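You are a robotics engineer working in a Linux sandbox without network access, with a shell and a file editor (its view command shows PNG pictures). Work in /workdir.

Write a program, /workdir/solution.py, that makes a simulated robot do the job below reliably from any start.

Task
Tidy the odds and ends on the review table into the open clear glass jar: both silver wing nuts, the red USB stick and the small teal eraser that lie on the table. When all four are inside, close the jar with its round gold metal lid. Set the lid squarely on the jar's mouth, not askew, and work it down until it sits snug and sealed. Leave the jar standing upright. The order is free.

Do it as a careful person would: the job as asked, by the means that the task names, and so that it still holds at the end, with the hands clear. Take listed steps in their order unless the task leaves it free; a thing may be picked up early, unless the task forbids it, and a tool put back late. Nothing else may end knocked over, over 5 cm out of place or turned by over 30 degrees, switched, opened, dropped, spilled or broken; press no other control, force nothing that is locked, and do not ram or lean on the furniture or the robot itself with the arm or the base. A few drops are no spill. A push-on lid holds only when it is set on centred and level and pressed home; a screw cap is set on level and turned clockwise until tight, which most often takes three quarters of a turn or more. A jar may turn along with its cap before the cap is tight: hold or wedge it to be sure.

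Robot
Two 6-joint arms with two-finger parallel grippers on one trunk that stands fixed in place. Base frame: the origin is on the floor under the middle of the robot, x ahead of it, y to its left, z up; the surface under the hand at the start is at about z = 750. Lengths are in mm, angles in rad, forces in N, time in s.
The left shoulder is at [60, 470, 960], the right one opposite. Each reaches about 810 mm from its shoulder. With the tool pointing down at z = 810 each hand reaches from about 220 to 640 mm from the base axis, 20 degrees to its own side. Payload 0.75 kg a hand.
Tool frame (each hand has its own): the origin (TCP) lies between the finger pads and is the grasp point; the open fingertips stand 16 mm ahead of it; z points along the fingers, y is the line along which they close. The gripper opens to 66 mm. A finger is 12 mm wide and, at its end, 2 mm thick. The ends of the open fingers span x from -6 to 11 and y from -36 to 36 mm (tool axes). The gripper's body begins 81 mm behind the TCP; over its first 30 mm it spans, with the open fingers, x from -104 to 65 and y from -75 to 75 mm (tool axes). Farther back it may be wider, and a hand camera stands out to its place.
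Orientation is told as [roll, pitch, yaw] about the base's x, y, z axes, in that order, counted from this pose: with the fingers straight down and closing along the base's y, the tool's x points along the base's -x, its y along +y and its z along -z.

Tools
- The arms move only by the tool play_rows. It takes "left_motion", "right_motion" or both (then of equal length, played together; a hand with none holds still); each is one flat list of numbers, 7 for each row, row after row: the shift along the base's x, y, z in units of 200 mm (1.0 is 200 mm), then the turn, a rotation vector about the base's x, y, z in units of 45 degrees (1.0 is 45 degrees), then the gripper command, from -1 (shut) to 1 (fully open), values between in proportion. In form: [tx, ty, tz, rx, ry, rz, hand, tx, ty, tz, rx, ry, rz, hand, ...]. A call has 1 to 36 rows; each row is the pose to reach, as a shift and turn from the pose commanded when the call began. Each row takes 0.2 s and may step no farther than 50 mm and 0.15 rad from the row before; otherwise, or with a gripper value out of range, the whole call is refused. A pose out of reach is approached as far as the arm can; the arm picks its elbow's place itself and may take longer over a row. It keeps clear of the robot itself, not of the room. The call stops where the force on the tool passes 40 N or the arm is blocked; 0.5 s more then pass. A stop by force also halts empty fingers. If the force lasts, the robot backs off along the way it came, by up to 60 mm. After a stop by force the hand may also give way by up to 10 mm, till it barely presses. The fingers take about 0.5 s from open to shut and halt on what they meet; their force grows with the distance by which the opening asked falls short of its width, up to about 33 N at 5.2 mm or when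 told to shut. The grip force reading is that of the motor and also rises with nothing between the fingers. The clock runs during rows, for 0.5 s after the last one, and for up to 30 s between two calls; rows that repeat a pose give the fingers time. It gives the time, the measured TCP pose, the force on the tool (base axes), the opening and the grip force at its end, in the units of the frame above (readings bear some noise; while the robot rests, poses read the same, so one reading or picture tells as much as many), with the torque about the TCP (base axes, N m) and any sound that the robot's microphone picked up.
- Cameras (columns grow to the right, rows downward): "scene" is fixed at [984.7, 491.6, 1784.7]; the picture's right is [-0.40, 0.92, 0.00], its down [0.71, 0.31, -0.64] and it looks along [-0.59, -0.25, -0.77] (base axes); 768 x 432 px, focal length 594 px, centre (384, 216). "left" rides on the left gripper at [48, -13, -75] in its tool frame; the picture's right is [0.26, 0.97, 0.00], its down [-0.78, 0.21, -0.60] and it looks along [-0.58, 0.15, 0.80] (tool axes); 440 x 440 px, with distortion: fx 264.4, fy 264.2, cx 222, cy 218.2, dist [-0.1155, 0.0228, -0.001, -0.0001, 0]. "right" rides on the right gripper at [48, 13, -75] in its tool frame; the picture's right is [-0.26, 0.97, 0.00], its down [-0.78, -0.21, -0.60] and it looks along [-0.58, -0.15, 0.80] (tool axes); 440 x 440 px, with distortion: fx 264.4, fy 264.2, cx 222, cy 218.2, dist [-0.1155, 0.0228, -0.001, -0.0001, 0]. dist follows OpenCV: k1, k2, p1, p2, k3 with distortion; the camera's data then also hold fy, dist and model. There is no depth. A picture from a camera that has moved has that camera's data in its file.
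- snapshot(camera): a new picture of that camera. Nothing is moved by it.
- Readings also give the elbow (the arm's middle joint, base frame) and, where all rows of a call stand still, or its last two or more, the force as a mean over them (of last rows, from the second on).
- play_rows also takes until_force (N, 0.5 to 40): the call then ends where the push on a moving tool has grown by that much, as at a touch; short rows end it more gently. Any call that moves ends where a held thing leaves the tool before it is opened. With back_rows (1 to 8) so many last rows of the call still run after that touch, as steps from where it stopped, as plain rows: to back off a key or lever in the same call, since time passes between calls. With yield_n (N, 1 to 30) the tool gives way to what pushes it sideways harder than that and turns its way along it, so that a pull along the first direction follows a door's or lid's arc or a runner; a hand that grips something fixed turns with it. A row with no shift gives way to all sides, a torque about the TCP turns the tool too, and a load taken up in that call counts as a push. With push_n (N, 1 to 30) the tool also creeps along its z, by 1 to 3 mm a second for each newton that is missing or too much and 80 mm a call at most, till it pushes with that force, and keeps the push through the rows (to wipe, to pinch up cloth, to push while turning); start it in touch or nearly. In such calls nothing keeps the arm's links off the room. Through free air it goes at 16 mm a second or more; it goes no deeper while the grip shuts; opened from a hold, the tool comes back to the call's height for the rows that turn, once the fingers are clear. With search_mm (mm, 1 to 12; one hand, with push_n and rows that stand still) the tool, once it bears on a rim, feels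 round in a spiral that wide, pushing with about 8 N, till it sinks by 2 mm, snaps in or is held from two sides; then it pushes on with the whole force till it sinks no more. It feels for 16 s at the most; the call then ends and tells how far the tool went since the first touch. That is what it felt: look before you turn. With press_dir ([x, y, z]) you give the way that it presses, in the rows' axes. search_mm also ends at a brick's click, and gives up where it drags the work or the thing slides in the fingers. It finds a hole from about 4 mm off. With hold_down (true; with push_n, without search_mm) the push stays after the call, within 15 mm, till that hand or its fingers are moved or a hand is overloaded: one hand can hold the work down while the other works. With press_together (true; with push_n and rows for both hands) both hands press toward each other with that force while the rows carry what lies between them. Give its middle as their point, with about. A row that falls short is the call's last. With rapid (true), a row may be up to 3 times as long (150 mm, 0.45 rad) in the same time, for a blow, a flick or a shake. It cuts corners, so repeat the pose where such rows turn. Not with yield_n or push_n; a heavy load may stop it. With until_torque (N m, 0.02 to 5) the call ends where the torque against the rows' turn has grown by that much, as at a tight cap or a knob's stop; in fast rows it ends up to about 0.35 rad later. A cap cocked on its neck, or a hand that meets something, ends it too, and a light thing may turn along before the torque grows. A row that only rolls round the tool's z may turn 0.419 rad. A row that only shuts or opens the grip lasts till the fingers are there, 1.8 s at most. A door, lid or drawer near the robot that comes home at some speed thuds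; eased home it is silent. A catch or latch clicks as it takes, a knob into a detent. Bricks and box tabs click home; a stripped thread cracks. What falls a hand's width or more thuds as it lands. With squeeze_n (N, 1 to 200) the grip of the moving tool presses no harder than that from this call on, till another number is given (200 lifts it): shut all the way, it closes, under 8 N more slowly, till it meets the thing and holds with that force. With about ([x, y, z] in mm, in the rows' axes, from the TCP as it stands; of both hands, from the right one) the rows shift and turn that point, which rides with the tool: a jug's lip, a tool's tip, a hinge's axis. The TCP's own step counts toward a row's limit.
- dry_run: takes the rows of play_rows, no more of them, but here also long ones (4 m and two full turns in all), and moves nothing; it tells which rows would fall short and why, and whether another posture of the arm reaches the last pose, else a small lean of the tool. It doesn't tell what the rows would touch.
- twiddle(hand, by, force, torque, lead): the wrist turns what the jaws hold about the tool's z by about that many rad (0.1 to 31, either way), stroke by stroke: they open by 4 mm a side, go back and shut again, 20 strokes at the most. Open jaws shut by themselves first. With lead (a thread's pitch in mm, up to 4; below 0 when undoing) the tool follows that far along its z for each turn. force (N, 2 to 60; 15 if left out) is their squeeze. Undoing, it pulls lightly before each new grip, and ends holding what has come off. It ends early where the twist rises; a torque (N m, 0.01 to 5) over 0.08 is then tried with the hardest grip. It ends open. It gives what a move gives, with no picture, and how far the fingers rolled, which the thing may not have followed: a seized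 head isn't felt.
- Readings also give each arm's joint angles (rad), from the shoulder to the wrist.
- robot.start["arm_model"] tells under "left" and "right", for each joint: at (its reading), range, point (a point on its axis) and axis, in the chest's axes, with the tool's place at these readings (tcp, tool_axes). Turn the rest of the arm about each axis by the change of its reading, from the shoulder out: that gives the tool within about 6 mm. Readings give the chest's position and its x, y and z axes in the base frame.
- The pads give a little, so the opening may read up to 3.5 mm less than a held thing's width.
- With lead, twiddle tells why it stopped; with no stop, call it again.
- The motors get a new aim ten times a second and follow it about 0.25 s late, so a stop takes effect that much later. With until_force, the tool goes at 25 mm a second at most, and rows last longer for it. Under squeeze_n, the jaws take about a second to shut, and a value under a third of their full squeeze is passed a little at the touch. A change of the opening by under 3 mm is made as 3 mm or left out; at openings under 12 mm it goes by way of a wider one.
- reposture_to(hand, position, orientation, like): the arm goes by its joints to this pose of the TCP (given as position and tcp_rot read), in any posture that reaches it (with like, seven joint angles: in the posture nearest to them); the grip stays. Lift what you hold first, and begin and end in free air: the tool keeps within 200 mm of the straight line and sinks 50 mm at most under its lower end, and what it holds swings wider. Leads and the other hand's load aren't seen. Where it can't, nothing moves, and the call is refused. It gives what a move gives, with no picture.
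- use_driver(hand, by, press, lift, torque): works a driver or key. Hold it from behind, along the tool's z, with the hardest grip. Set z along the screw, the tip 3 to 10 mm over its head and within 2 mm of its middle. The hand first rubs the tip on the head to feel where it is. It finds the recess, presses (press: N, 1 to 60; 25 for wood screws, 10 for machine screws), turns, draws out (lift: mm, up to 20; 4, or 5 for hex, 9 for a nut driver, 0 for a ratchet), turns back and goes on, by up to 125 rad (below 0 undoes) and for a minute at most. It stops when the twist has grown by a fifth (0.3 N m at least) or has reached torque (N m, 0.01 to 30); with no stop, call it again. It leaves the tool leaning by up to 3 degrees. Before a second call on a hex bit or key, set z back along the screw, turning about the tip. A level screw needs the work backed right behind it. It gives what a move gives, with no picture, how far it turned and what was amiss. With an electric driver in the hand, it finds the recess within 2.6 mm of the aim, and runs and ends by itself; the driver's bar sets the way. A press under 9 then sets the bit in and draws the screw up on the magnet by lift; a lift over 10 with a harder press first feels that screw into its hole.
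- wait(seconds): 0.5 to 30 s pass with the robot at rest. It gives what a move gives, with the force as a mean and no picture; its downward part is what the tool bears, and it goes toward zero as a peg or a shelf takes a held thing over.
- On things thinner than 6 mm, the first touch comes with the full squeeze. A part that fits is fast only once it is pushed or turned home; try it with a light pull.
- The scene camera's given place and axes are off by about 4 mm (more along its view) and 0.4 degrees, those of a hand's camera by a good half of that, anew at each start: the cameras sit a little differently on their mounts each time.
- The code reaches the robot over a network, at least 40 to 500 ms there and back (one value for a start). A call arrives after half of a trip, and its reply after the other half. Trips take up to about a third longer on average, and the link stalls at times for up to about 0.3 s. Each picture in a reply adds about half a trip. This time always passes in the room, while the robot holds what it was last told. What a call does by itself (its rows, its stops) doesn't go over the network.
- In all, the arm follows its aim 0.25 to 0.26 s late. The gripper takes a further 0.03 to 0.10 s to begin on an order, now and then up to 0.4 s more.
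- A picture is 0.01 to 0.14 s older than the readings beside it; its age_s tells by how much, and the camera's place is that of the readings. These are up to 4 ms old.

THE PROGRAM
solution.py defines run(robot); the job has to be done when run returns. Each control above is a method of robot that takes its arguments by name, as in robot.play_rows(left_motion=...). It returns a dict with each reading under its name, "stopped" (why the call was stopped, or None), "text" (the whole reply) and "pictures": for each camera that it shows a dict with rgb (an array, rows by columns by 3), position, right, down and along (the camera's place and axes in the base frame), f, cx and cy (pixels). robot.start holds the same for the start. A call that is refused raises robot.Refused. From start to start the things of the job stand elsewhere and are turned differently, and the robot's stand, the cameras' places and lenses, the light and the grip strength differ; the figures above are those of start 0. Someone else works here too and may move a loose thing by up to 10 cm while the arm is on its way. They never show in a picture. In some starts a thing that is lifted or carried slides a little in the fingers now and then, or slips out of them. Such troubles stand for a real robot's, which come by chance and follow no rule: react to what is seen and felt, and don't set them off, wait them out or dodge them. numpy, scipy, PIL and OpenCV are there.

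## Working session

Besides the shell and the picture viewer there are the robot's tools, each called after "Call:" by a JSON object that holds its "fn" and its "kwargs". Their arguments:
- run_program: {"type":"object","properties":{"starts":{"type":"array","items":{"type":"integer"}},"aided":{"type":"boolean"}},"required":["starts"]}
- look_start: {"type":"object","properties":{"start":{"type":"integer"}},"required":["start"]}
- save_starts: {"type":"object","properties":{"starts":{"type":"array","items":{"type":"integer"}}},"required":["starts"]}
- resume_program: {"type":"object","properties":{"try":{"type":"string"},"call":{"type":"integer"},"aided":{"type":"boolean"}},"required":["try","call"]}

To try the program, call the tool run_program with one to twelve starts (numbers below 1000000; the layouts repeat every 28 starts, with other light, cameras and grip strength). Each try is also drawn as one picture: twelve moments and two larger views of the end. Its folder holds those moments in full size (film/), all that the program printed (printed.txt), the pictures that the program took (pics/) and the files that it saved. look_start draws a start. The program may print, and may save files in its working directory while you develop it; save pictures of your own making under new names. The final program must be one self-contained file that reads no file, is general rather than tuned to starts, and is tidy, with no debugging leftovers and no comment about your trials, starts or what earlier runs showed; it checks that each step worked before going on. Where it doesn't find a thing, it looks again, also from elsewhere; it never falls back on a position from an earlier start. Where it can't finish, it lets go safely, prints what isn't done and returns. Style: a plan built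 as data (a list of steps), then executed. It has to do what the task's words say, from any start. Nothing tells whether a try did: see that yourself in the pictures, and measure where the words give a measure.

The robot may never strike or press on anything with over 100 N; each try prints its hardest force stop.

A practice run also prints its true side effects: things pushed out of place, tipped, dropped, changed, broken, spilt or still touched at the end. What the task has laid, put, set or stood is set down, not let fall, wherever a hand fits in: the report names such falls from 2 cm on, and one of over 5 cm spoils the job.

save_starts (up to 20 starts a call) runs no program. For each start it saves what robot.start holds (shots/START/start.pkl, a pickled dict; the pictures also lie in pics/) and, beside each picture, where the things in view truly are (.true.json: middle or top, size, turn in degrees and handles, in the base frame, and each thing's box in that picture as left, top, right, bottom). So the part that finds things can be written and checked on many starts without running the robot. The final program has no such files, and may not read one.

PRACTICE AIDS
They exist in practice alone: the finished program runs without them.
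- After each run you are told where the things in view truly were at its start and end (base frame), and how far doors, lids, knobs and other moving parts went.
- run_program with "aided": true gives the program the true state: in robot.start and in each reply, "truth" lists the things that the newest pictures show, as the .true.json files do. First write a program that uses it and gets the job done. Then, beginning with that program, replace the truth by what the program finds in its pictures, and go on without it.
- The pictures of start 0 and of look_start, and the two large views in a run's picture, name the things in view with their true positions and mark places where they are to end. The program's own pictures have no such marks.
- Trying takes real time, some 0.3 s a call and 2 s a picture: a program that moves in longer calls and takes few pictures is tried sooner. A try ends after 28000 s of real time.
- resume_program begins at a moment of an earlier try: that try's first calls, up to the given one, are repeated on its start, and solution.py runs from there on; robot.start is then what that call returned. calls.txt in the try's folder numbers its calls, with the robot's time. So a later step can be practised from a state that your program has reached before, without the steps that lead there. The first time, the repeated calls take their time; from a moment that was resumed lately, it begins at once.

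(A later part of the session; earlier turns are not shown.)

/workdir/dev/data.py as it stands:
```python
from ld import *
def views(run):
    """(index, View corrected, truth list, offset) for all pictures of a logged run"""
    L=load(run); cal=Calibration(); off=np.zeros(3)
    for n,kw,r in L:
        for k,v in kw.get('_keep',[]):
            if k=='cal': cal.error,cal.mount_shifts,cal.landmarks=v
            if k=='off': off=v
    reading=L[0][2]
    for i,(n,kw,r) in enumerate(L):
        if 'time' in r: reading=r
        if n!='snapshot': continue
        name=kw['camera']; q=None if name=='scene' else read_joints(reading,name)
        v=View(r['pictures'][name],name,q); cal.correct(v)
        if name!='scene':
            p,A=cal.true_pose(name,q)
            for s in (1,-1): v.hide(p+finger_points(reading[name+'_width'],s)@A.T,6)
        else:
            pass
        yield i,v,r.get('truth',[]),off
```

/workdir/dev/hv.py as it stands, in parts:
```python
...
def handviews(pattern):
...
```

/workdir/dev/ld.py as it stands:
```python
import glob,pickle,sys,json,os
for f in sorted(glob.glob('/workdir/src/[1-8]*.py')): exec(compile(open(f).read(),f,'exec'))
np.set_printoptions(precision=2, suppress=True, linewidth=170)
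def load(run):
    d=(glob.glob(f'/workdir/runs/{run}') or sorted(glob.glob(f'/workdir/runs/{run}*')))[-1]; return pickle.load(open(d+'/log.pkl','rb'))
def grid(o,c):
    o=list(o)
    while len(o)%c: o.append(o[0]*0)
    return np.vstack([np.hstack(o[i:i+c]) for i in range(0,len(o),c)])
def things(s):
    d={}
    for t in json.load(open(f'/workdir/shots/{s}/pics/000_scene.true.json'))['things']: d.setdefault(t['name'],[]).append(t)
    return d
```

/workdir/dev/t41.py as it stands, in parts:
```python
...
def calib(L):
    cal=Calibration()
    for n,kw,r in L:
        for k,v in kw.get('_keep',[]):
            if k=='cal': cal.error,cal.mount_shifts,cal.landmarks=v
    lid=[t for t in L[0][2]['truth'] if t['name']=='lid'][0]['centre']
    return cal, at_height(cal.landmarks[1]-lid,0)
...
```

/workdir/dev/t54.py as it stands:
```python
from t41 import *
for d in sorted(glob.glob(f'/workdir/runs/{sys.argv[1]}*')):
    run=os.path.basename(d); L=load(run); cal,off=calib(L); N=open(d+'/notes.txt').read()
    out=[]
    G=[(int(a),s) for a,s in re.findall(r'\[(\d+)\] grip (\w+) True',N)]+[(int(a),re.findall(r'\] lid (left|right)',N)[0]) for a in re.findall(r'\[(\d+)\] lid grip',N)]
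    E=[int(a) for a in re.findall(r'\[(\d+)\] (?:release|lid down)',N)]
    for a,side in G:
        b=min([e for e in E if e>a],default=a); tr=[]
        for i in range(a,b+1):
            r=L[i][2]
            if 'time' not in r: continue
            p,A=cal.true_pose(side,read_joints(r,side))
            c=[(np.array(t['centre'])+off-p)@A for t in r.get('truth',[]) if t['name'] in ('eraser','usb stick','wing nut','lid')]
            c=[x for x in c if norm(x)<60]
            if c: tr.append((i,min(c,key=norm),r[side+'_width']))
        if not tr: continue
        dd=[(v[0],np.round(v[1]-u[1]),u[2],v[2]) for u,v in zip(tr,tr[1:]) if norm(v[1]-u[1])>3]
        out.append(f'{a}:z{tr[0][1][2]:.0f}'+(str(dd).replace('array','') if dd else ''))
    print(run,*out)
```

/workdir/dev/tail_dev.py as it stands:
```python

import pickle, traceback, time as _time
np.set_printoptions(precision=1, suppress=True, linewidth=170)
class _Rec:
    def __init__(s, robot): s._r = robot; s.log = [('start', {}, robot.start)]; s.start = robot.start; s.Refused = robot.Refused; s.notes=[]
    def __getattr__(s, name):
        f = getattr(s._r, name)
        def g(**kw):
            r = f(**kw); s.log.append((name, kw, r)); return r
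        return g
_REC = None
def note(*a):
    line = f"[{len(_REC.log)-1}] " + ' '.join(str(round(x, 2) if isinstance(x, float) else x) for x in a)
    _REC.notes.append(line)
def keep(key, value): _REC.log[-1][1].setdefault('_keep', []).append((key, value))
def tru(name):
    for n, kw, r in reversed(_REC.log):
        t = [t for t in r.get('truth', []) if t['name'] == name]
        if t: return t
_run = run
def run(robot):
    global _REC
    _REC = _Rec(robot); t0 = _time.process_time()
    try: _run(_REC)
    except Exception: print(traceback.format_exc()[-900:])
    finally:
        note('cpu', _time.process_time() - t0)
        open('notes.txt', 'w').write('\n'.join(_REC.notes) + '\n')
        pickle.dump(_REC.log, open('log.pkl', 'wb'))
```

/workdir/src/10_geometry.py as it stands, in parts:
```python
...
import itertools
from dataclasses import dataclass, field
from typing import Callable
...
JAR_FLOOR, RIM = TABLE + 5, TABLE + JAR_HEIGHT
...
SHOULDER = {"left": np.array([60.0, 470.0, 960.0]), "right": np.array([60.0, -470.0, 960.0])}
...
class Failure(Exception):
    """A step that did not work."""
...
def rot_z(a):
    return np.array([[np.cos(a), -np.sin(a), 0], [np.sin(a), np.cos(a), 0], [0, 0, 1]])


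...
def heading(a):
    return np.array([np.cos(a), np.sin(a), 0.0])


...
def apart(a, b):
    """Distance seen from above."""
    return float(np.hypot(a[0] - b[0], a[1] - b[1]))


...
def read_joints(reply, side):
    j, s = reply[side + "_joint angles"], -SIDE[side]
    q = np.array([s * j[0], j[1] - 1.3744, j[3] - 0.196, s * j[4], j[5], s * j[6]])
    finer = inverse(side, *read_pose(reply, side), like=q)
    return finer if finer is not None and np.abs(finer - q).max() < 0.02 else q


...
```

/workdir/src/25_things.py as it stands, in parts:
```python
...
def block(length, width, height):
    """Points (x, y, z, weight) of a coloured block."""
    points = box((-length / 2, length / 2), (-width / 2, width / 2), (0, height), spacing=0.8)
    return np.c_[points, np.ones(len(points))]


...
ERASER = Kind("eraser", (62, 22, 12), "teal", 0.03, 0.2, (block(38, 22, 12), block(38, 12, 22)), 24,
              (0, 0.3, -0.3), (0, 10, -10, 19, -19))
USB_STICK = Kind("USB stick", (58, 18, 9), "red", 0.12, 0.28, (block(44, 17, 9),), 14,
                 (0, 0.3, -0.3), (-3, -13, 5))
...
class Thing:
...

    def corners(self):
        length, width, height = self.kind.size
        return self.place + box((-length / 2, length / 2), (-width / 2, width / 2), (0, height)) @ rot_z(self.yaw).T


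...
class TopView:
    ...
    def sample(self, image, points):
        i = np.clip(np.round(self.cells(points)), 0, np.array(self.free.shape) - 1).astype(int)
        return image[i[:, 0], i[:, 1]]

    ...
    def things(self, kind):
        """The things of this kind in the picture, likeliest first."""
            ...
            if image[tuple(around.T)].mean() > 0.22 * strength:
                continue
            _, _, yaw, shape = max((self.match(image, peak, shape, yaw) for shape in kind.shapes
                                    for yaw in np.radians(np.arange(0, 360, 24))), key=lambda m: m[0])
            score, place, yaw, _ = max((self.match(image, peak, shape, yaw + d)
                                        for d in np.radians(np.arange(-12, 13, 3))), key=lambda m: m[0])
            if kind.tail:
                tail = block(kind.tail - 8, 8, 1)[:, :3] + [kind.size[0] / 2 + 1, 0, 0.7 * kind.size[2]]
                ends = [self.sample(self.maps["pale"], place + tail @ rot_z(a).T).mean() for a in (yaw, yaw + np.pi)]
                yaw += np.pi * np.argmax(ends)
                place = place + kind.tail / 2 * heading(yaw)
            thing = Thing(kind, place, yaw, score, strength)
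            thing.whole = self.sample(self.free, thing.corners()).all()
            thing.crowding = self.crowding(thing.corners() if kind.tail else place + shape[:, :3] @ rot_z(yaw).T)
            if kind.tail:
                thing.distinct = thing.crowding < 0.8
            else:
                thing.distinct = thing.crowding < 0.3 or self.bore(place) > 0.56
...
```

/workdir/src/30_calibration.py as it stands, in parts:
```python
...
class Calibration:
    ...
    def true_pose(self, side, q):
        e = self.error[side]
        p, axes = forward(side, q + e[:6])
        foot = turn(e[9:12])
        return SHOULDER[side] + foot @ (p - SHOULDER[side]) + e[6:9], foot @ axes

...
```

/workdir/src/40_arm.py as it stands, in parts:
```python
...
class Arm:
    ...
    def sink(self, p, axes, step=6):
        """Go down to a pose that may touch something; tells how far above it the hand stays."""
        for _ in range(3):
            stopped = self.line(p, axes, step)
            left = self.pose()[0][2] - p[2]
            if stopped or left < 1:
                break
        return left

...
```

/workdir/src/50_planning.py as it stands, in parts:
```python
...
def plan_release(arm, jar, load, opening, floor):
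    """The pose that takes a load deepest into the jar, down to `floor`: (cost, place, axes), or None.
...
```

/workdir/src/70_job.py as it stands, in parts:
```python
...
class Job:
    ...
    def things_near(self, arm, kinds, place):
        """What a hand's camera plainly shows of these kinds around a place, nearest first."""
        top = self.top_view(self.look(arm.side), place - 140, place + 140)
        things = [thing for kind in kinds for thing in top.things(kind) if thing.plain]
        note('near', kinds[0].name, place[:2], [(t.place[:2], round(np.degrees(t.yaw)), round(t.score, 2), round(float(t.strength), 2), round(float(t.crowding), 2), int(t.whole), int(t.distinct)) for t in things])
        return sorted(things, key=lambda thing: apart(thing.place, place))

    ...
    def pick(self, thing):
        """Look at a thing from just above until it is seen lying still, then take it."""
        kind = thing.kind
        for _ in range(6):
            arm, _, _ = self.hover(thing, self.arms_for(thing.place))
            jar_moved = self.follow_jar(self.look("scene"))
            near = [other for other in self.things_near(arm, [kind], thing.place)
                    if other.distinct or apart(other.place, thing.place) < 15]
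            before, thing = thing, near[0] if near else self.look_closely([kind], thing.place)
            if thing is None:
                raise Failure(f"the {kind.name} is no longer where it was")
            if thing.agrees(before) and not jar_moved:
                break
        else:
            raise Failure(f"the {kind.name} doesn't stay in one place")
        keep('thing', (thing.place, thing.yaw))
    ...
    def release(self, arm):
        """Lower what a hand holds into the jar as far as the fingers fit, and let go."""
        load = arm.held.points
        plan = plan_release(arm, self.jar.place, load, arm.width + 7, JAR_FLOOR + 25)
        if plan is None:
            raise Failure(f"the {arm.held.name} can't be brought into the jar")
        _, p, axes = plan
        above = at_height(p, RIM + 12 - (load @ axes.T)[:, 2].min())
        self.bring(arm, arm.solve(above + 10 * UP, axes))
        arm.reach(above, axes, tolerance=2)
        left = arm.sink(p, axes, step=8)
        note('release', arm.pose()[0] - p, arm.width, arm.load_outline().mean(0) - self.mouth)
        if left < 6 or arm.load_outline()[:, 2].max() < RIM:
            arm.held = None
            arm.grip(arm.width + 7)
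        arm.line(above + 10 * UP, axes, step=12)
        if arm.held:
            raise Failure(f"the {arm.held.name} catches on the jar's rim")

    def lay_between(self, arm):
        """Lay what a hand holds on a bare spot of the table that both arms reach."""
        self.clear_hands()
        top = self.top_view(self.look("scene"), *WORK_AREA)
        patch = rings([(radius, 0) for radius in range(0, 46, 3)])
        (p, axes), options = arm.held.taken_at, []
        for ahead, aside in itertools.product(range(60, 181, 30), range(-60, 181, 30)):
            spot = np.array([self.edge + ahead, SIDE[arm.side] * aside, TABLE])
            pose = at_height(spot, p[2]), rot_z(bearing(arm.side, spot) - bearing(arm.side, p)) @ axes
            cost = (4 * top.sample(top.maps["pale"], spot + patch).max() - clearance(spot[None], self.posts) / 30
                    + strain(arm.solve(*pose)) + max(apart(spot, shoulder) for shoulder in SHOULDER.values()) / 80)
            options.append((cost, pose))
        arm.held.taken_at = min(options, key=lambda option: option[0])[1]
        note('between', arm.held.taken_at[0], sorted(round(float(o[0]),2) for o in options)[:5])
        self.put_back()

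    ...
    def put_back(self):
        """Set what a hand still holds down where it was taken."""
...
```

```bash
cd /workdir/dev; python3 t54.py 01 2>&1 | tail -12 | cut -c1-170; cat hv.py; cat t49.py | head -40
```

```text
010_start14
010_start16
010_start23
010_start5
Traceback (most recent call last):
  File "/workdir/dev/t54.py", line 3, in <module>
    run=os.path.basename(d); L=load(run); cal,off=calib(L); N=open(d+'/notes.txt').read()
                               ~~~~^^^^^
  File "/workdir/dev/ld.py", line 5, in load
    d=(glob.glob(f'/workdir/runs/{run}') or sorted(glob.glob(f'/workdir/runs/{run}*')))[-1]; return pickle.load(open(d+'/log.pkl','rb'))
                                                                                                    ~~~~~~~~~~~^^^^^^^^^^^^^^^^^^^^^^^^^
EOFError: Ran out of input
from data import *
from t41 import calib
def handviews(pattern):
  for run in sorted(os.path.basename(d) for d in glob.glob('../runs/'+pattern)):
    L=load(run); c0=[i for i,(n,kw,r) in enumerate(L) if any(k=='cal' for k,v in kw.get('_keep',[]))][-1]
    cal,off=calib(L); timer=at_height(cal.landmarks[1],TABLE)
    N=open(f'../runs/{run}/notes.txt').read(); import re
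    near={int(i) for i in re.findall(r'\[(\d+)\] near',N)}
    edge=None; seen=set()
    for i,v,T,_ in views(run):
        if v.name=='scene':
            if i>c0 and edge is None: edge=table_edge(v)
            continue
        if i not in near: continue
        key=(v.name,)+tuple(np.round(v.place/6))+tuple(sorted(t['name']+str(t['centre']) for t in T))
        if key in seen: continue
        seen.add(key)
        jar=[t for t in T if t['name']=='glass storage jar']
        if jar: v.hide(at_height(jar[0]['centre'],TABLE)+off+rings([(JAR_RADIUS,0),(JAR_RADIUS,45)]),1)
        v.hide(timer+rings([(31,0),(31,62)]),2); v.hide(at_height(timer,TIMER_TOP)+rings([(42.5,0),(42.5,25)]),2)
        c=v.on_level(np.array([222,130.]),TABLE)
        yield run,i,v,T,off,TopView(v,np.maximum(c[:2]-140,WORK_AREA[0]),np.minimum(c[:2]+140,WORK_AREA[1]),edge),jar
from hv import *
R={k.name:([],[],[]) for k in (ERASER,USB_STICK,WING_NUT)}
for run,i,v,T,off,tv,jar in handviews(sys.argv[1]):
        for k in (ERASER,USB_STICK,WING_NUT):
          if any(t['name']==k.name.lower() and 800<t['foot_top_z'][1] for t in T): continue
          F=tv.things(k)
          TT=[t for t in T if t['name']==k.name.lower() and not (jar and apart(t['centre'],jar[0]['centre'])<45)]
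          def crop(place,label):
            kk=np.round(tv.cells(at_height(place,TABLE+7))).astype(int); c=np.pad(tv.rgb*tv.free[...,None],((190,190),(190,190),(0,0)))[kk[0]+140:kk[0]+240,kk[1]+140:kk[1]+240][...,::-1].copy()
            c=cv2.resize(c,(100,100)); cv2.putText(c,label,(1,9),0,.33,(0,255,255)); cv2.putText(c,f'{run[9:]} {i}',(1,97),0,.33,(0,255,255)); return c
          for t in TT:
            c=np.array(t['centre'])+off
            if norm(c-v.place)<260 and v.shows(v.pixel(c)) and unit(c-v.place)@v.axes[2]>.75 and not any(f.plain and apart(f.place,c)<20 for f in F):
                f=[f for f in F if apart(f.place,c)<20]
                R[k.name][2].append((run,i,crop(c,f'{f[0].score:.2f} {f[0].strength:.2f}' if f else 'none')))
          for f in F:
            if not f.plain: continue
            ts=[t for t in TT if apart(np.array(t['centre'])+off,f.place)<30]
            f.b=tv.bore(f.place)
            err=ts and ((f.place-ts[0]['centre']-off)[:2]@rot_z(f.yaw)[:2,:2])
            R[k.name][0 if ts else 1].append((run,i,f,crop(f.place,f'{k.name[0]} {f.score:.2f} {f.crowding:.2f} {f.b:.2f}'),err))
pickle.dump(R,open('/tmp/R.pkl','wb'))
o=[]
for k,(P,N,M) in R.items():
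    E=np.array([x[4] for x in P if x[2].whole])
    print(k,'true',len(P),'false',len(N),'missed',len(M),'err sd',E.std(0),'max',abs(E).max(0),'true scores',np.percentile([x[2].score for x in P],[0,5,50]))
    print('   not distinct',[(x[0][9:],x[1],round(x[2].score,2),int(x[2].whole)) for x in P if not x[2].distinct])
    print('   false scores',np.sort([x[2].score for x in N])[::-1][:8],'distinct',[(x[0][9:],x[1],round(x[2].score,2),int(x[2].whole)) for x in N if x[2].distinct])
    o+=[x[3] for x in N if x[2].distinct][:12]+[P[0][3]*0+255]+[x[3] for x in P if not x[2].distinct][:12]+[P[0][3]*0+128]+[x[2] for x in M][:12]+[P[0][3]*0+60]
cv2.imwrite('/workdir/pics/a.png',grid(o,13))
```

```bash
cd /workdir/dev; rm -rf ../runs/00* ../runs/010* ../runs/011* 2>/dev/null; for p in 013 016 017; do python3 t54.py $p 2>&1 | cut -c1-150 | grep -v '^0[0-9]*_start[0-9]*$'; done | head -20
cat > t60.py <<'EOF'
from hv import *
R={'eraser':[],'USB stick':[]}
for pat in ('013*','016*','017*','024*'):
  for run,i,v,T,off,tv,jar in handviews(pat):
    for k in (ERASER,USB_STICK):
        TT=[t for t in T if t['name']==k.name.lower() and t['centre'][2]<770 and not (jar and apart(t['centre'],jar[0]['centre'])<45)]
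        if not TT: continue
        c=np.array(TT[0]['centre'])+off
        for f in tv.things(k):
            if f.plain and apart(f.place,c)<30:
                body=f.place-k.tail/2*heading(f.yaw); yaw=f.yaw if (c-body)@heading(f.yaw)>0 else f.yaw+np.pi
                tail = block(k.tail - 8, 8, 1)[:, :3] + [k.size[0] / 2 + 1, 0, 0.7 * k.size[2]]
                e=[];
                for a in (yaw,yaw+np.pi):
                    P=body+tail@rot_z(a).T; fr=tv.sample(tv.free,P); e+=[tv.sample(tv.maps['pale'],P)[fr].mean() if fr.any() else np.nan, fr.mean()]
                R[k.name].append(e+[yaw==f.yaw])
for k,v in R.items():
    v=np.array(v,float); print(k,len(v),'tail',np.nanpercentile(v[:,0],[0,5,50]),'other',np.nanpercentile(v[:,2],[50,90,95,100]),'partial',(v[:,[1,3]].min(1)<.9).sum()); print(v[(v[:,4]==0)|(v[:,[1,3]].min(1)<.5)])
EOF
python3 t60.py
```

```text
013_start45 43:z10 65:z11 86:z7 115:z15[(116, ([-3.,  5.,  6.]), 1.8, 33.6)] 130:z9 147:z47
013_start46 43:z11[(45, ([1., 2., 2.]), 20.9, 20.9)] 69:z11 89:z6 119:z8 137:z50[(151, ([-0., -1., -6.]), 36.5, 34.4)] 152:z47
013_start47 43:z11[(54, ([-11.,  54.,  25.]), 41.0, 41.6), (56, ([  2.,  -0., -24.]), 41.6, 41.6)] 57:z10 98:z11 122:z7 141:z6 160:z46
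013_start48 42:z11[(44, ([-1., -0.,  4.]), 20.8, 20.8)] 62:z11 84:z7 106:z6 125:z46
016_start51 44:z11[(46, ([-1., -2.,  2.]), 20.9, 20.9)] 65:z11 90:z7 112:z6 134:z44
016_start52 46:z11 70:z11[(72, ([ 4.,  1., -0.]), 16.8, 16.8)] 92:z6 111:z8 140:z47
016_start53 74:z16 444:z7 464:z7
016_start54 44:z11 64:z12[(66, ([-0., -3.,  4.]), 16.6, 16.6)] 83:z6 105:z6 127:z44
016_start55 43:z12 75:z12 97:z6 119:z7 139:z44
016_start56 42:z10[(44, ([-3., -2., -2.]), 21.0, 21.0)] 61:z11 81:z10
016_start57 73:z12 94:z12 117:z6 139:z7 162:z45
016_start58 42:z12[(44, ([ 1., -2.,  6.]), 20.9, 20.7)] 61:z10[(63, ([ 4., -2.,  2.]), 16.8, 16.8)] 90:z4[(92, ([ 2., -4.,  4.]), 11.5, 11.5)] 116:z6[
017_start53 45:z21 65:z12 87:z7 110:z7 139:z46
017_start56 42:z10[(44, ([-4., -1., -0.]), 21.0, 21.0)] 63:z11 83:z10 104:z7 132:z46
017_start59 52:z11 73:z11 97:z6 124:z7 154:z48
017_start60 46:z20 66:z13 88:z7 113:z6 144:z45
eraser 63 tail [0.05 0.2  0.42] other [0.01 0.07 0.15 1.3 ] partial 4
[[0.05 1.   0.07 1.   0.  ]
 [0.48 1.   1.3  0.68 0.  ]
 [0.58 1.   1.3  0.56 0.  ]
 [0.44 1.    nan 0.   1.  ]
 [0.18 1.   0.01 0.17 1.  ]]
USB stick 63 tail [0.55 0.67 0.86] other [0.04 0.14 0.16 0.31] partial 2
[]
```

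```bash
cd /workdir; python3 - <<'EOF'
p='src/25_things.py'; s=open(p).read()
s=s.replace('''                ends = [self.sample(self.maps["pale"], place + tail @ rot_z(a).T).mean() for a in (yaw, yaw + np.pi)]
''','''                pale = np.where(self.free, np.minimum(self.maps["pale"], 0.4), 0.15)
                ends = [self.sample(pale, place + tail @ rot_z(a).T).mean() for a in (yaw, yaw + np.pi)]
''')
s=s.replace('''    def corners(self):
''','''    def turned_like(self, other):
        """The thing with its ends as in an earlier sighting, where it is now partly hidden."""
        if self.whole or np.cos(self.yaw - other.yaw) > 0:
            return self
        return replace(self, place=self.place - self.kind.tail * heading(self.yaw), yaw=self.yaw + np.pi)

    def corners(self):
''')
open(p,'w').write(s)
p='src/10_geometry.py'; s=open(p).read()
s=s.replace('import dataclass, field','import dataclass, field, replace')
open(p,'w').write(s)
p='src/40_arm.py'; s=open(p).read()
s=s.replace('''            if stopped or left < 1:
''','''            if stopped or not 1 < left < 6:
''')
open(p,'w').write(s)
p='src/70_job.py'; s=open(p).read()
s=s.replace('''            near = [other for other in self.things_near(arm, [kind], thing.place)
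''','''            near = [other.turned_like(thing) for other in self.things_near(arm, [kind], thing.place)
''')
s=s.replace('''        if arm.held:
            raise Failure(f"the {arm.held.name} catches on the jar's rim")
''','''        if arm.held:
            self.put_back()
            raise Failure(f"the {name} catches on the jar's rim")
''')
s=s.replace('''        load = arm.held.points
        plan = plan_release(arm, self.jar.place, load, arm.width + 7, JAR_FLOOR + 25)
        if plan is None:
            raise Failure(f"the {arm.held.name} can't be brought into the jar")
''','''        name, load = arm.held.name, arm.held.points
        plan = plan_release(arm, self.jar.place, load, arm.width + 7, JAR_FLOOR + 25)
        if plan is None:
            self.lay_between(arm)
            raise Failure(f"the {name} can't be brought into the jar as it is held")
''')
s=s.replace("range(-60, 181, 30)):","range(-120, 151, 30)):").replace("for shoulder in SHOULDER.values()) / 80)","for shoulder in SHOULDER.values()) / 30)")
open(p,'w').write(s)
EOF
cd dev; cat > t61.py <<'EOF'
from ld import *
from t41 import calib
import re
# shortfall after the first sinking line at releases
for d in sorted(glob.glob(f'/workdir/runs/{sys.argv[1]}*')):
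    run=os.path.basename(d); N=open(d+'/notes.txt').read(); L=load(run); cal,off=calib(L); out=[]
    for i,e in re.findall(r'\[(\d+)\] release \[(.*?)\]',N):
        i=int(i); e=np.array(e.split(),float); side='left' if 'left_motion' in L[i][1] else 'right'
        z=lambda k: cal.true_pose(side,read_joints(L[k][2],side))[0][2]
        goal=z(i)-e[2]; zs=[z(k)-goal for k in range(i-3,i+1) if 'time' in L[k][2]]
        out.append([round(float(x),1) for x in zs if x<20])
    print(run,out)
EOF
python3 t61.py '01[67]'; python3 t61.py 024
```

```text
016_start51 [[0.6], [0.9], [0.2], [3.0, -2.1]]
016_start52 [[-6.1], [-1.0], [0.3], [3.1, -3.3]]
016_start53 [[-0.5], [2.8, -3.1], [-1.1]]
016_start54 [[0.0], [0.2], [0.0], [-1.1]]
016_start55 [[1.8, 0.7], [-1.9], [1.4, -2.3], [-4.4]]
016_start56 [[0.5], [-0.6], [-0.9]]
016_start57 [[2.8, -1.5], [1.0], [0.8], [1.7, -2.0]]
016_start58 [[0.7], [2.6, -3.4], [-0.7], [2.6, -3.1]]
017_start53 [[0.1], [0.3], [0.3], [2.5, -2.4]]
017_start56 [[1.9, -2.5], [-0.6], [-2.0], [-1.4]]
017_start59 [[1.4, -1.2], [0.1], [-3.5], [-0.2]]
017_start60 [[-0.5], [0.5], [-0.3], [3.3, 5.6, -4.0]]
024_start14 [[-0.6], [-0.1], [-0.7]]
024_start19 [[3.4, -2.2], [-0.3], [0.4], [-0.2]]
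024_start27 [[0.5], [0.2], [-0.9], [1.4, -2.0]]
024_start32 [[9.3, 5.9, -12.1], [-1.2], [2.2, -2.1], [3.8, -3.2]]
024_start8 [[-0.1], [-0.2], [-0.5], [0.0]]
```

```bash
cd /workdir; wc -l src/*.py dev/tail_dev.py; cat dev/build.sh; cat src/10_geometry.py src/20_pictures.py
```

```text
  178 src/10_geometry.py
  256 src/20_pictures.py
  201 src/25_things.py
  106 src/30_calibration.py
  205 src/40_arm.py
  129 src/50_planning.py
  516 src/70_job.py
   49 src/80_plan.py
   29 dev/tail_dev.py
 1669 total
#!/bin/bash
cd /workdir; cat "$@" dev/tail_dev.py > solution.py; python3 -m py_compile solution.py
"""Put two wing nuts, a USB stick and an eraser into a glass jar and press its lid on.

Lengths are in mm and angles in rad, in the robot's base frame. The arms' readings are off by
millimetres and degrees, so the program first calibrates both arms on the jar and the lid.
The job itself is the list PLAN at the end of this file.
"""
import itertools
from dataclasses import dataclass, field, replace
from typing import Callable

import cv2
import numpy as np
from scipy.optimize import least_squares
from scipy.spatial.transform import Rotation

# ---------------------------------------------------------------- geometry

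TABLE = 750.0
UP = np.array([0.0, 0.0, 1.0])
WORK_AREA = (np.array([200.0, -580.0]), np.array([700.0, 580.0]))
JAR_RADIUS, JAR_BORE, JAR_HEIGHT = 42.5, 39.4, 94.0
JAR_FLOOR, RIM = TABLE + 5, TABLE + JAR_HEIGHT
LID_RADIUS, LID_HEIGHT, PLUG_RADIUS, PLUG_HEIGHT = 42.5, 25.0, 37.0, 10.0
TIMER_RADIUS, TIMER_TOP = 31.0, TABLE + 62.0

UPPER_ARM, FOREARM, HAND = 305.9, 300.0, 199.7
SHOULDER = {"left": np.array([60.0, 470.0, 960.0]), "right": np.array([60.0, -470.0, 960.0])}
SIDE = {"left": 1, "right": -1}
JOINT_LIMITS = np.array([[-3.0, 3.0], [-3.1, -0.2], [0.2, 2.85], [-3.0, 3.0], [-1.78, 2.15], [-2.95, 2.95]])
TOOL_DOWN = np.diag([-1.0, 1.0, -1.0])
FLANGE = np.array([[0.0, 0.0, 1.0], [0.0, 1.0, 0.0], [-1.0, 0.0, 0.0]])
OPEN = 66.0
TIP = np.array([2.5, 0.0, 16.5])
# Sections of a finger in tool axes: z, x from, x to, and y from, y to beyond half the opening.
FINGER = np.array([[16.5, -2.5, 7.5, 0, 2.5], [-12, -12, 16, 2.7, 14.6], [-29, -18, 22, 4.4, 22],
                   [-45, -25, 29, 5.9, 27], [-54, -20, 24, 6.8, 28], [-80, -20, 24, 8, 28]])
# Boxes of the gripper's body in tool axes: rail, front bracket, camera and wrist.
BODY = [((-34, 36), (-75, 75), (-115, -81)), ((-110, -34), (-40, 40), (-138, -86)),
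        ((36, 65), (-35, 35), (-111, -79)), ((-35, 35), (-38, 38), (-230, -115))]


class Failure(Exception):
    """A step that did not work."""


class Slipped(Failure):
    """A held thing has left the fingers."""


def turn(vector):
    return Rotation.from_rotvec(vector).as_matrix()


def turn_vector(matrix):
    return Rotation.from_matrix(matrix).as_rotvec()


def rot_x(a):
    return np.array([[1, 0, 0], [0, np.cos(a), -np.sin(a)], [0, np.sin(a), np.cos(a)]])


def rot_y(a):
    return np.array([[np.cos(a), 0, np.sin(a)], [0, 1, 0], [-np.sin(a), 0, np.cos(a)]])


def rot_z(a):
    return np.array([[np.cos(a), -np.sin(a), 0], [np.sin(a), np.cos(a), 0], [0, 0, 1]])


def norm(v):
    return np.linalg.norm(v, axis=-1)


def unit(v):
    return v / np.maximum(norm(v), 1e-9)[..., None]


def heading(a):
    return np.array([np.cos(a), np.sin(a), 0.0])


def at_height(p, z):
    return np.array([p[0], p[1], z], float)


def apart(a, b):
    """Distance seen from above."""
    return float(np.hypot(a[0] - b[0], a[1] - b[1]))


def bearing(side, p):
    return np.arctan2(p[1] - SHOULDER[side][1], p[0] - SHOULDER[side][0])


def attitude(azimuth, lean, roll=0.0):
    """Tool axes: leaning from straight down toward the azimuth, then rolled about the fingers."""
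    return rot_z(azimuth) @ rot_y(-lean) @ TOOL_DOWN @ rot_z(roll)


def forward(side, q):
    upper = rot_z(q[0]) @ rot_y(q[1])
    fore = upper @ rot_y(q[2])
    hand = fore @ rot_x(q[3]) @ rot_y(q[4]) @ rot_x(q[5])
    return SHOULDER[side] + UPPER_ARM * upper[:, 0] + FOREARM * fore[:, 0] + HAND * hand[:, 0], hand @ FLANGE


def inverse(side, p, axes, like=None):
    """Joint angles for a pose, with the wrist nearest to `like` or else least rolled; None if too far."""
    w = p - HAND * axes[:, 2] - SHOULDER[side]
    cosine = (w @ w - UPPER_ARM ** 2 - FOREARM ** 2) / (2 * UPPER_ARM * FOREARM)
    if abs(cosine) > 1:
        return None
    elbow, base = np.arccos(cosine), np.arctan2(w[1], w[0])
    shoulder = (np.arctan2(-w[2], np.hypot(w[0], w[1]))
                - np.arctan2(FOREARM * np.sin(elbow), UPPER_ARM + FOREARM * cosine))
    m = (rot_z(base) @ rot_y(shoulder + elbow)).T @ axes @ FLANGE.T
    options = [np.array([base, shoulder, elbow, np.arctan2(s * m[1, 0], -s * m[2, 0]),
                         s * np.arccos(np.clip(m[0, 0], -1, 1)), np.arctan2(s * m[0, 1], s * m[0, 2])])
               for s in (1, -1)]
    return min(options, key=lambda q: abs(q[3]) if like is None else np.abs(q - like)[3:].sum())


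def read_pose(reply, side):
    axes = Rotation.from_euler("xyz", reply[side + "_tcp_rot"]).as_matrix() @ TOOL_DOWN
    return np.array(reply[side + "_position"], float), axes


def read_joints(reply, side):
    j, s = reply[side + "_joint angles"], -SIDE[side]
    q = np.array([s * j[0], j[1] - 1.3744, j[3] - 0.196, s * j[4], j[5], s * j[6]])
    finer = inverse(side, *read_pose(reply, side), like=q)
    return finer if finer is not None and np.abs(finer - q).max() < 0.02 else q


def rings(profile, count=64):
    """Points of a body of revolution, from (radius, height) pairs."""
    a = np.linspace(0, 2 * np.pi, count, endpoint=False)
    return np.concatenate([np.c_[r * np.cos(a), r * np.sin(a), np.full(count, z)] for r, z in profile])


def box(xs, ys, zs, spacing=1e3):
    grid = [np.linspace(a, b, int((b - a) // spacing) + 2) for a, b in (xs, ys, zs)]
    points = np.array(list(itertools.product(*grid)), float)
    return points[((points == points.min(0)) | (points == points.max(0))).any(1)]


def finger_points(opening, side):
    z = np.linspace(FINGER[0, 0], FINGER[-1, 0], 25)
    x0, x1, y0, y1 = (np.interp(-z, -FINGER[:, 0], FINGER[:, k]) for k in range(1, 5))
    return np.concatenate([np.c_[x0 + t * (x1 - x0), side * (opening / 2 + y), z]
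                           for t in (0, 0.25, 0.5, 0.75, 1) for y in (y0, y1)])


BODY_POINTS = np.concatenate([box(*b, spacing=18) for b in BODY])
LID_POINTS = rings([(PLUG_RADIUS, 0), (LID_RADIUS, PLUG_HEIGHT), (LID_RADIUS, LID_HEIGHT)], 16)


def hand_points(opening):
    return np.concatenate([finger_points(opening, 1), finger_points(opening, -1), BODY_POINTS])


@dataclass
class Post:
    """An upright cylinder on the table that the hands keep clear of."""
    place: np.ndarray
    radius: float
    top: float


def clearance(points, posts):
    least = 100.0
    for post in posts:
        out, over = norm(points[:, :2] - post.place[:2]) - post.radius, points[:, 2] - post.top
        gap = np.hypot(np.maximum(out, 0), np.maximum(over, 0)) + np.minimum(np.maximum(out, over), 0)
        least = min(least, gap.min())
    return least


# ---------------------------------------------------------------- pictures

CAMERA_MOUNT = {"left": (np.array([47.7, -12.6, -74.6]), turn(np.radians([31.17, 23.98, -72.44]))),
                "right": (np.array([47.7, 12.6, -74.8]), turn(np.radians([25.68, 33.35, -100.82])))}


class Camera:
    """A lens and its place; `axes` holds the picture's right, down and along as rows."""

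    def __init__(self, picture):
        self.place = np.array(picture["position"], float)
        self.axes = Rotation.from_matrix([picture[k] for k in ("right", "down", "along")]).as_matrix()
        self.focal = np.array([picture["f"], picture.get("fy", picture["f"])], float)
        self.centre = np.array([picture["cx"], picture["cy"]], float) - 0.5
        self.dist = np.array(picture.get("dist", np.zeros(5)), float)

    def flat(self, points):
        q = (points - self.place) @ self.axes.T
        return q[..., :2] / np.maximum(q[..., 2:], 1.0)

    def bulge(self, u):
        k1, k2, _, _, k3 = self.dist
        r = np.minimum((u * u).sum(-1, keepdims=True), 4)
        return 1 + r * (k1 + r * (k2 + r * k3))

    def pixel(self, points):
        u = self.flat(points)
        skew = self.dist[[3, 2]]
        shear = 2 * u * (u @ skew)[..., None] + (u * u).sum(-1, keepdims=True) * skew
        return self.centre + self.focal * (u * self.bulge(u) + shear)

    def ray(self, pixels):
        seen = u = (np.asarray(pixels, float) - self.centre) / self.focal
        for _ in range(12):
            u = seen / self.bulge(u)
        return unit(np.concatenate([u, np.ones_like(u[..., :1])], -1) @ self.axes)

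    def on_level(self, pixels, z):
        ray = self.ray(pixels)
        return self.place + ray * (z - self.place[2]) / np.minimum(ray[..., 2:], -1e-3)


class View(Camera):
    """A picture with its colour gradients and a mask of what the robot does not hide."""

    def __init__(self, picture, name, joints=None):
        super().__init__(picture)
        self.name, self.joints = name, joints
        self.given = (self.place, self.axes)
        self.rgb = np.ascontiguousarray(picture["rgb"][..., :3], np.uint8)
        self.free = np.pad(np.ones(np.array(self.rgb.shape[:2]) - 6, np.uint8), 3)
        r, g, b = cv2.GaussianBlur(self.rgb.astype(np.float32), (0, 0), 0.8).transpose(2, 0, 1)
        self.colour = np.stack([0.7 * (r + g + b) / 3, r - g, g - b], -1)
        self.gx, self.gy = cv2.Sobel(self.colour, -1, 1, 0) / 8, cv2.Sobel(self.colour, -1, 0, 1) / 8
        self.edge_maps = {}

    def hide(self, points, margin):
        q = (points - self.place) @ self.axes.T
        ahead = (q[:, 2] > 2) & (norm(q[:, :2]) < 1.7 * q[:, 2])
        if ahead.sum() > 2:
            hull = cv2.convexHull(self.pixel(points[ahead]).astype(np.int32))
            cv2.fillPoly(self.free, [hull], 0)
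            cv2.polylines(self.free, [hull], True, 0, 2 * margin)

    def shows(self, pixels):
        height, width = self.free.shape
        i = np.clip(np.round(pixels), 0, [width - 1, height - 1]).astype(int)
        return self.free[i[..., 1], i[..., 0]] > 0


def normals(view, points, tangents, inside):
    """Unit normals in the picture to a curve, pointing toward `inside`."""
    pixels = view.pixel(points)
    d = unit(view.pixel(points + tangents / 2) - view.pixel(points - tangents / 2))
    n = np.c_[-d[:, 1], d[:, 0]]
    return n * np.sign(((view.pixel(inside) - pixels) * n).sum(1, keepdims=True))


def silhouette(view, body, count):
    """Evenly spread points on the outline of a convex body, and their inward normals."""
    u = view.flat(body)
    hull = cv2.convexHull((u * 1000).astype(np.float32), returnPoints=False)[:, 0]
    hull = np.r_[hull, hull[0]]
    arc = np.r_[0, np.cumsum(norm(np.diff(u[hull], axis=0)))]
    t = np.linspace(0, arc[-1], 2 * count + 1)
    curve = np.stack([np.interp(t, arc, body[hull, k]) for k in range(3)], -1)
    points = curve[1::2]
    return points, normals(view, points, np.diff(curve[::2], axis=0), body.mean(0))


class Outline:
    """A thing known by its edges. `tint` is the way its colour differs from what lies around it."""

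    def __init__(self, name, body, tint, contrast, least_score):
        self.name, self.body, self.tint = name, body, np.array(tint)
        self.contrast, self.least_score = contrast, least_score
        self.middle = (body.min(0) + body.max(0)) / 2

    def edges(self, view, origin, axes):
        return silhouette(view, origin + self.body @ axes.T, 110)

    def strength(self, along, across):
        size = norm(along)
        return size * np.clip(0.65 + along @ self.tint / (size + 1e-6), 0.15, 1), norm(across)

    def edge_map(self, view, sector):
        if (self, sector) not in view.edge_maps:
            c, s = np.cos(sector * np.pi / 12), np.sin(sector * np.pi / 12)
            along, across = self.strength(c * view.gx + s * view.gy, c * view.gy - s * view.gx)
            e = np.maximum(along - across, 0).astype(np.float32)
            e = cv2.GaussianBlur(e / (e + self.contrast), (0, 0), 0.8)
            view.edge_maps[self, sector] = np.where(view.free > 0, e, 0.12)
        return view.edge_maps[self, sector]

    def sweep(self, view, points, inward, radius):
        """The shift in the picture at which the edges match best, with its score."""
        total = np.zeros((2 * radius + 1,) * 2, np.float32)
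        sectors = np.round(np.arctan2(inward[:, 1], inward[:, 0]) * 12 / np.pi).astype(int) % 24
        for (x, y), sector in zip(view.pixel(points), sectors):
            total += cv2.warpAffine(self.edge_map(view, sector), np.array([[1, 0, radius - x], [0, 1, radius - y]]),
                                    total.shape, borderValue=0.12)
        y, x = np.unravel_index(total.argmax(), total.shape)
        return total.max() / len(points), np.array([x - radius, y - radius])

    def match(self, view, origin):
        """How well the picture shows the thing standing upright at just this place."""
        return self.sweep(view, *self.edges(view, origin, np.eye(3)), 2)[0]

    def search(self, view, z):
        """Sightings of the thing anywhere within the work area at this height, likeliest first."""
        matches = []
        for x, y in itertools.product(*(np.arange(a + 40, b, 80) for a, b in zip(*WORK_AREA))):
            guess = np.array([x, y, z])
            ray, pixel = guess + self.middle - view.place, view.pixel(guess + self.middle)
            if unit(ray) @ view.axes[2] > 0.7 and view.shows(pixel):
                radius = int(50 * view.focal[0] / norm(ray))
                score, shift = self.sweep(view, *self.edges(view, guess, np.eye(3)), radius)
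                matches.append((score, view.on_level(pixel + shift, z + self.middle[2]) - self.middle))
        matches.sort(key=lambda match: -match[0])
        doubt = dict(radius=6, depth=0, wobble=0.01) if view.name == "scene" else dict(radius=20, depth=0.1)
        found = [self.locate(view, guess, **doubt) for _, guess in matches[:8]]
        return sorted(filter(None, found), key=lambda seen: -seen.score)

    def snap(self, view, points, inward, reach):
        """The picture's edge near each point, whether there is one, and whether the point is in sight."""
        pixels, t = view.pixel(points), np.arange(-reach - 0.5, reach + 0.51, 0.25)
        line = (pixels[:, None] + t[None, :, None] * inward[:, None]).astype(np.float32)
        gx, gy = (cv2.remap(g, line[..., 0], line[..., 1], cv2.INTER_CUBIC) for g in (view.gx, view.gy))
        nx, ny = inward[:, None, :1], inward[:, None, 1:]
        along, across = self.strength(nx * gx + ny * gy, nx * gy - ny * gx)
        e = along[:, 1:-1]
        peak = (e >= along[:, 2:]) & (e >= along[:, :-2]) & (e > 1.3 * across[:, 1:-1])
        value = e * peak * np.exp(-0.5 * (t[1:-1] / reach) ** 2)
        hits = pixels + t[value.argmax(1) + 1, None] * inward
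        in_sight = view.shows(pixels) & view.shows(hits)
        return hits, in_sight & (value.max(1) > 0.4 * self.contrast), in_sight

    def locate(self, view, origin, axes=np.eye(3), radius=12, depth=0.04, wobble=0.05):
        """Fit the thing's place and tilt, starting from a guess; None if its edges aren't there."""
        score, guess, offset = -1, origin, axes @ self.middle
        for k in np.arange(-depth, depth + 1e-6, 0.02) + 1:
            middle = view.place + (origin + offset - view.place) * k
            match, shift = self.sweep(view, *self.edges(view, middle - offset, axes), radius)
            if match > score:
                ray = view.ray(view.pixel(middle) + shift)
                score, guess = match, view.place + ray * norm(middle - view.place) - offset
        x, spread = np.r_[guess, 0, 0], np.r_[[5 + 2 * depth * norm(guess - view.place)] * 3, wobble, wobble]
        start = x.copy()
        for reach in (4, 3, 2, 1.5):
            tilted = turn([*x[3:], 0]) @ axes
            points, inward = self.edges(view, x[:3], tilted)
            hits, found, in_sight = self.snap(view, points, inward, reach)
            if found.sum() < 20:
                return None
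            own = ((points - x[:3]) @ tilted @ axes.T)[found]

            def residuals(y):
                miss = view.pixel(y[:3] + own @ turn([*y[3:], 0]).T) - hits[found]
                return np.r_[(miss * inward[found]).sum(1), 0.5 * (y - start) / spread]

            fit = least_squares(residuals, x, loss="cauchy", f_scale=reach / 4, x_scale=[1, 1, 1, 0.01, 0.01])
            x = fit.x
        share = (np.abs(fit.fun[:-5]) < 0.9).sum() / in_sight.sum()
        if share < 0.6:
            return None
        return Sighting(view.name, view.joints, view.given, (view.place, view.axes), x[:3], turn([*x[3:], 0]) @ axes,
                        np.linalg.inv(fit.jac.T @ fit.jac) * 0.6 ** 2, score, share, in_sight.mean())


class JarOutline(Outline):
    """The jar also shows the near side of its mouth."""

    def edges(self, view, origin, axes):
        points, inward = super().edges(view, origin, axes)
        eye = (view.place - origin) @ axes
        if norm(eye[:2]) < 60 or eye[2] < JAR_HEIGHT + 15:
            return points, inward
        a = np.arctan2(eye[1], eye[0]) + np.linspace(-0.75, 0.75, 30) * np.arccos(JAR_RADIUS / norm(eye[:2]))
        radial, mouth = np.c_[np.cos(a), np.sin(a), 0 * a] @ axes.T, origin + JAR_HEIGHT * axes[:, 2]
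        lip = mouth + JAR_BORE * radial
        return np.r_[points, lip], np.r_[inward, -normals(view, lip, np.cross(axes[:, 2], radial), mouth)]


class EdgeOnOutline(Outline):
    """A disc seen edge-on shows its distance by its two short sides, so these get most of the points."""

    def edges(self, view, origin, axes):
        points, inward = silhouette(view, origin + self.body @ axes.T, 330)
        chosen = (np.abs((points - origin) @ axes[:, 2] - self.middle[2]) < 5.5) | (np.arange(330) % 5 == 0)
        return points[chosen], inward[chosen]


class FingerOutline(Outline):
    """Three straight edges of each open finger, in tool axes."""
    LINES = [((8.21, 3.24, 15.29), (13.82, 14.55, -11.85), 25), ((7.48, 0.05, 16.72), (-2.51, 0.01, 16.4), 10),
             ((-2.43, 0.19, 14.47), (-20.19, 5.02, -35.98), 30)]

    def edges(self, view, origin, axes):
        points = np.concatenate([np.linspace(a, b, n) for a, b, n in self.LINES]) + [0, OPEN / 2, 0]
        tangents = np.concatenate([np.tile(unit(np.subtract(b, a)), (n, 1)) for a, b, n in self.LINES])
        inside = np.tile([0, OPEN / 2 + 8, -15], (len(points), 1))
        points, tangents, inside = (np.r_[a, a * [1, -1, 1]] @ axes.T for a in (points, tangents, inside))
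        return origin + points, normals(view, origin + points, tangents, origin + inside)


@dataclass
class Sighting:
    """A thing's pose as one picture shows it, with the camera's pose as given and as then assumed."""
    camera: str
    joints: np.ndarray
    given: tuple
    assumed: tuple
    origin: np.ndarray
    axes: np.ndarray
    covariance: np.ndarray
    score: float
    share: float
    in_sight: float

    def tilt(self):
        return float(np.arccos(np.clip(self.axes[2, 2], -1, 1)))

    def on_level(self, z):
        """The best place given that the thing stands upright at this height."""
        known = np.r_[z - self.origin[2], self.axes[1, 2], -self.axes[0, 2]]
        doubt = self.covariance[2:, 2:] + np.diag([0.7, 0.005, 0.005]) ** 2
        return at_height(self.origin[:2] + self.covariance[:2, 2:] @ np.linalg.solve(doubt, known), z)


JAR = JarOutline("jar", rings([(39.8, 0.4), (41.9, 1.3), (42.6, 3.4), (42.6, 93.6), (41.8, 94.5)]),
                 (-0.2, -1, 0), 3.0, 0.2)
LID = Outline("lid", rings([(41.4, 9.4), (42.4, 10.4), (42.4, 23.1), (40.9, 24.6)]), (0, -0.4, 1), 5.0, 0.4)
HELD_LID = EdgeOnOutline("lid", rings([(41.4, 10), (42.4, 11), (42.4, 23.1), (40.9, 24.6)]), LID.tint, 5.0, 0.4)
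FINGERS = FingerOutline("fingers", np.zeros((1, 3)), (-0.7, -0.7, 0), 5.0, 0.0)
```

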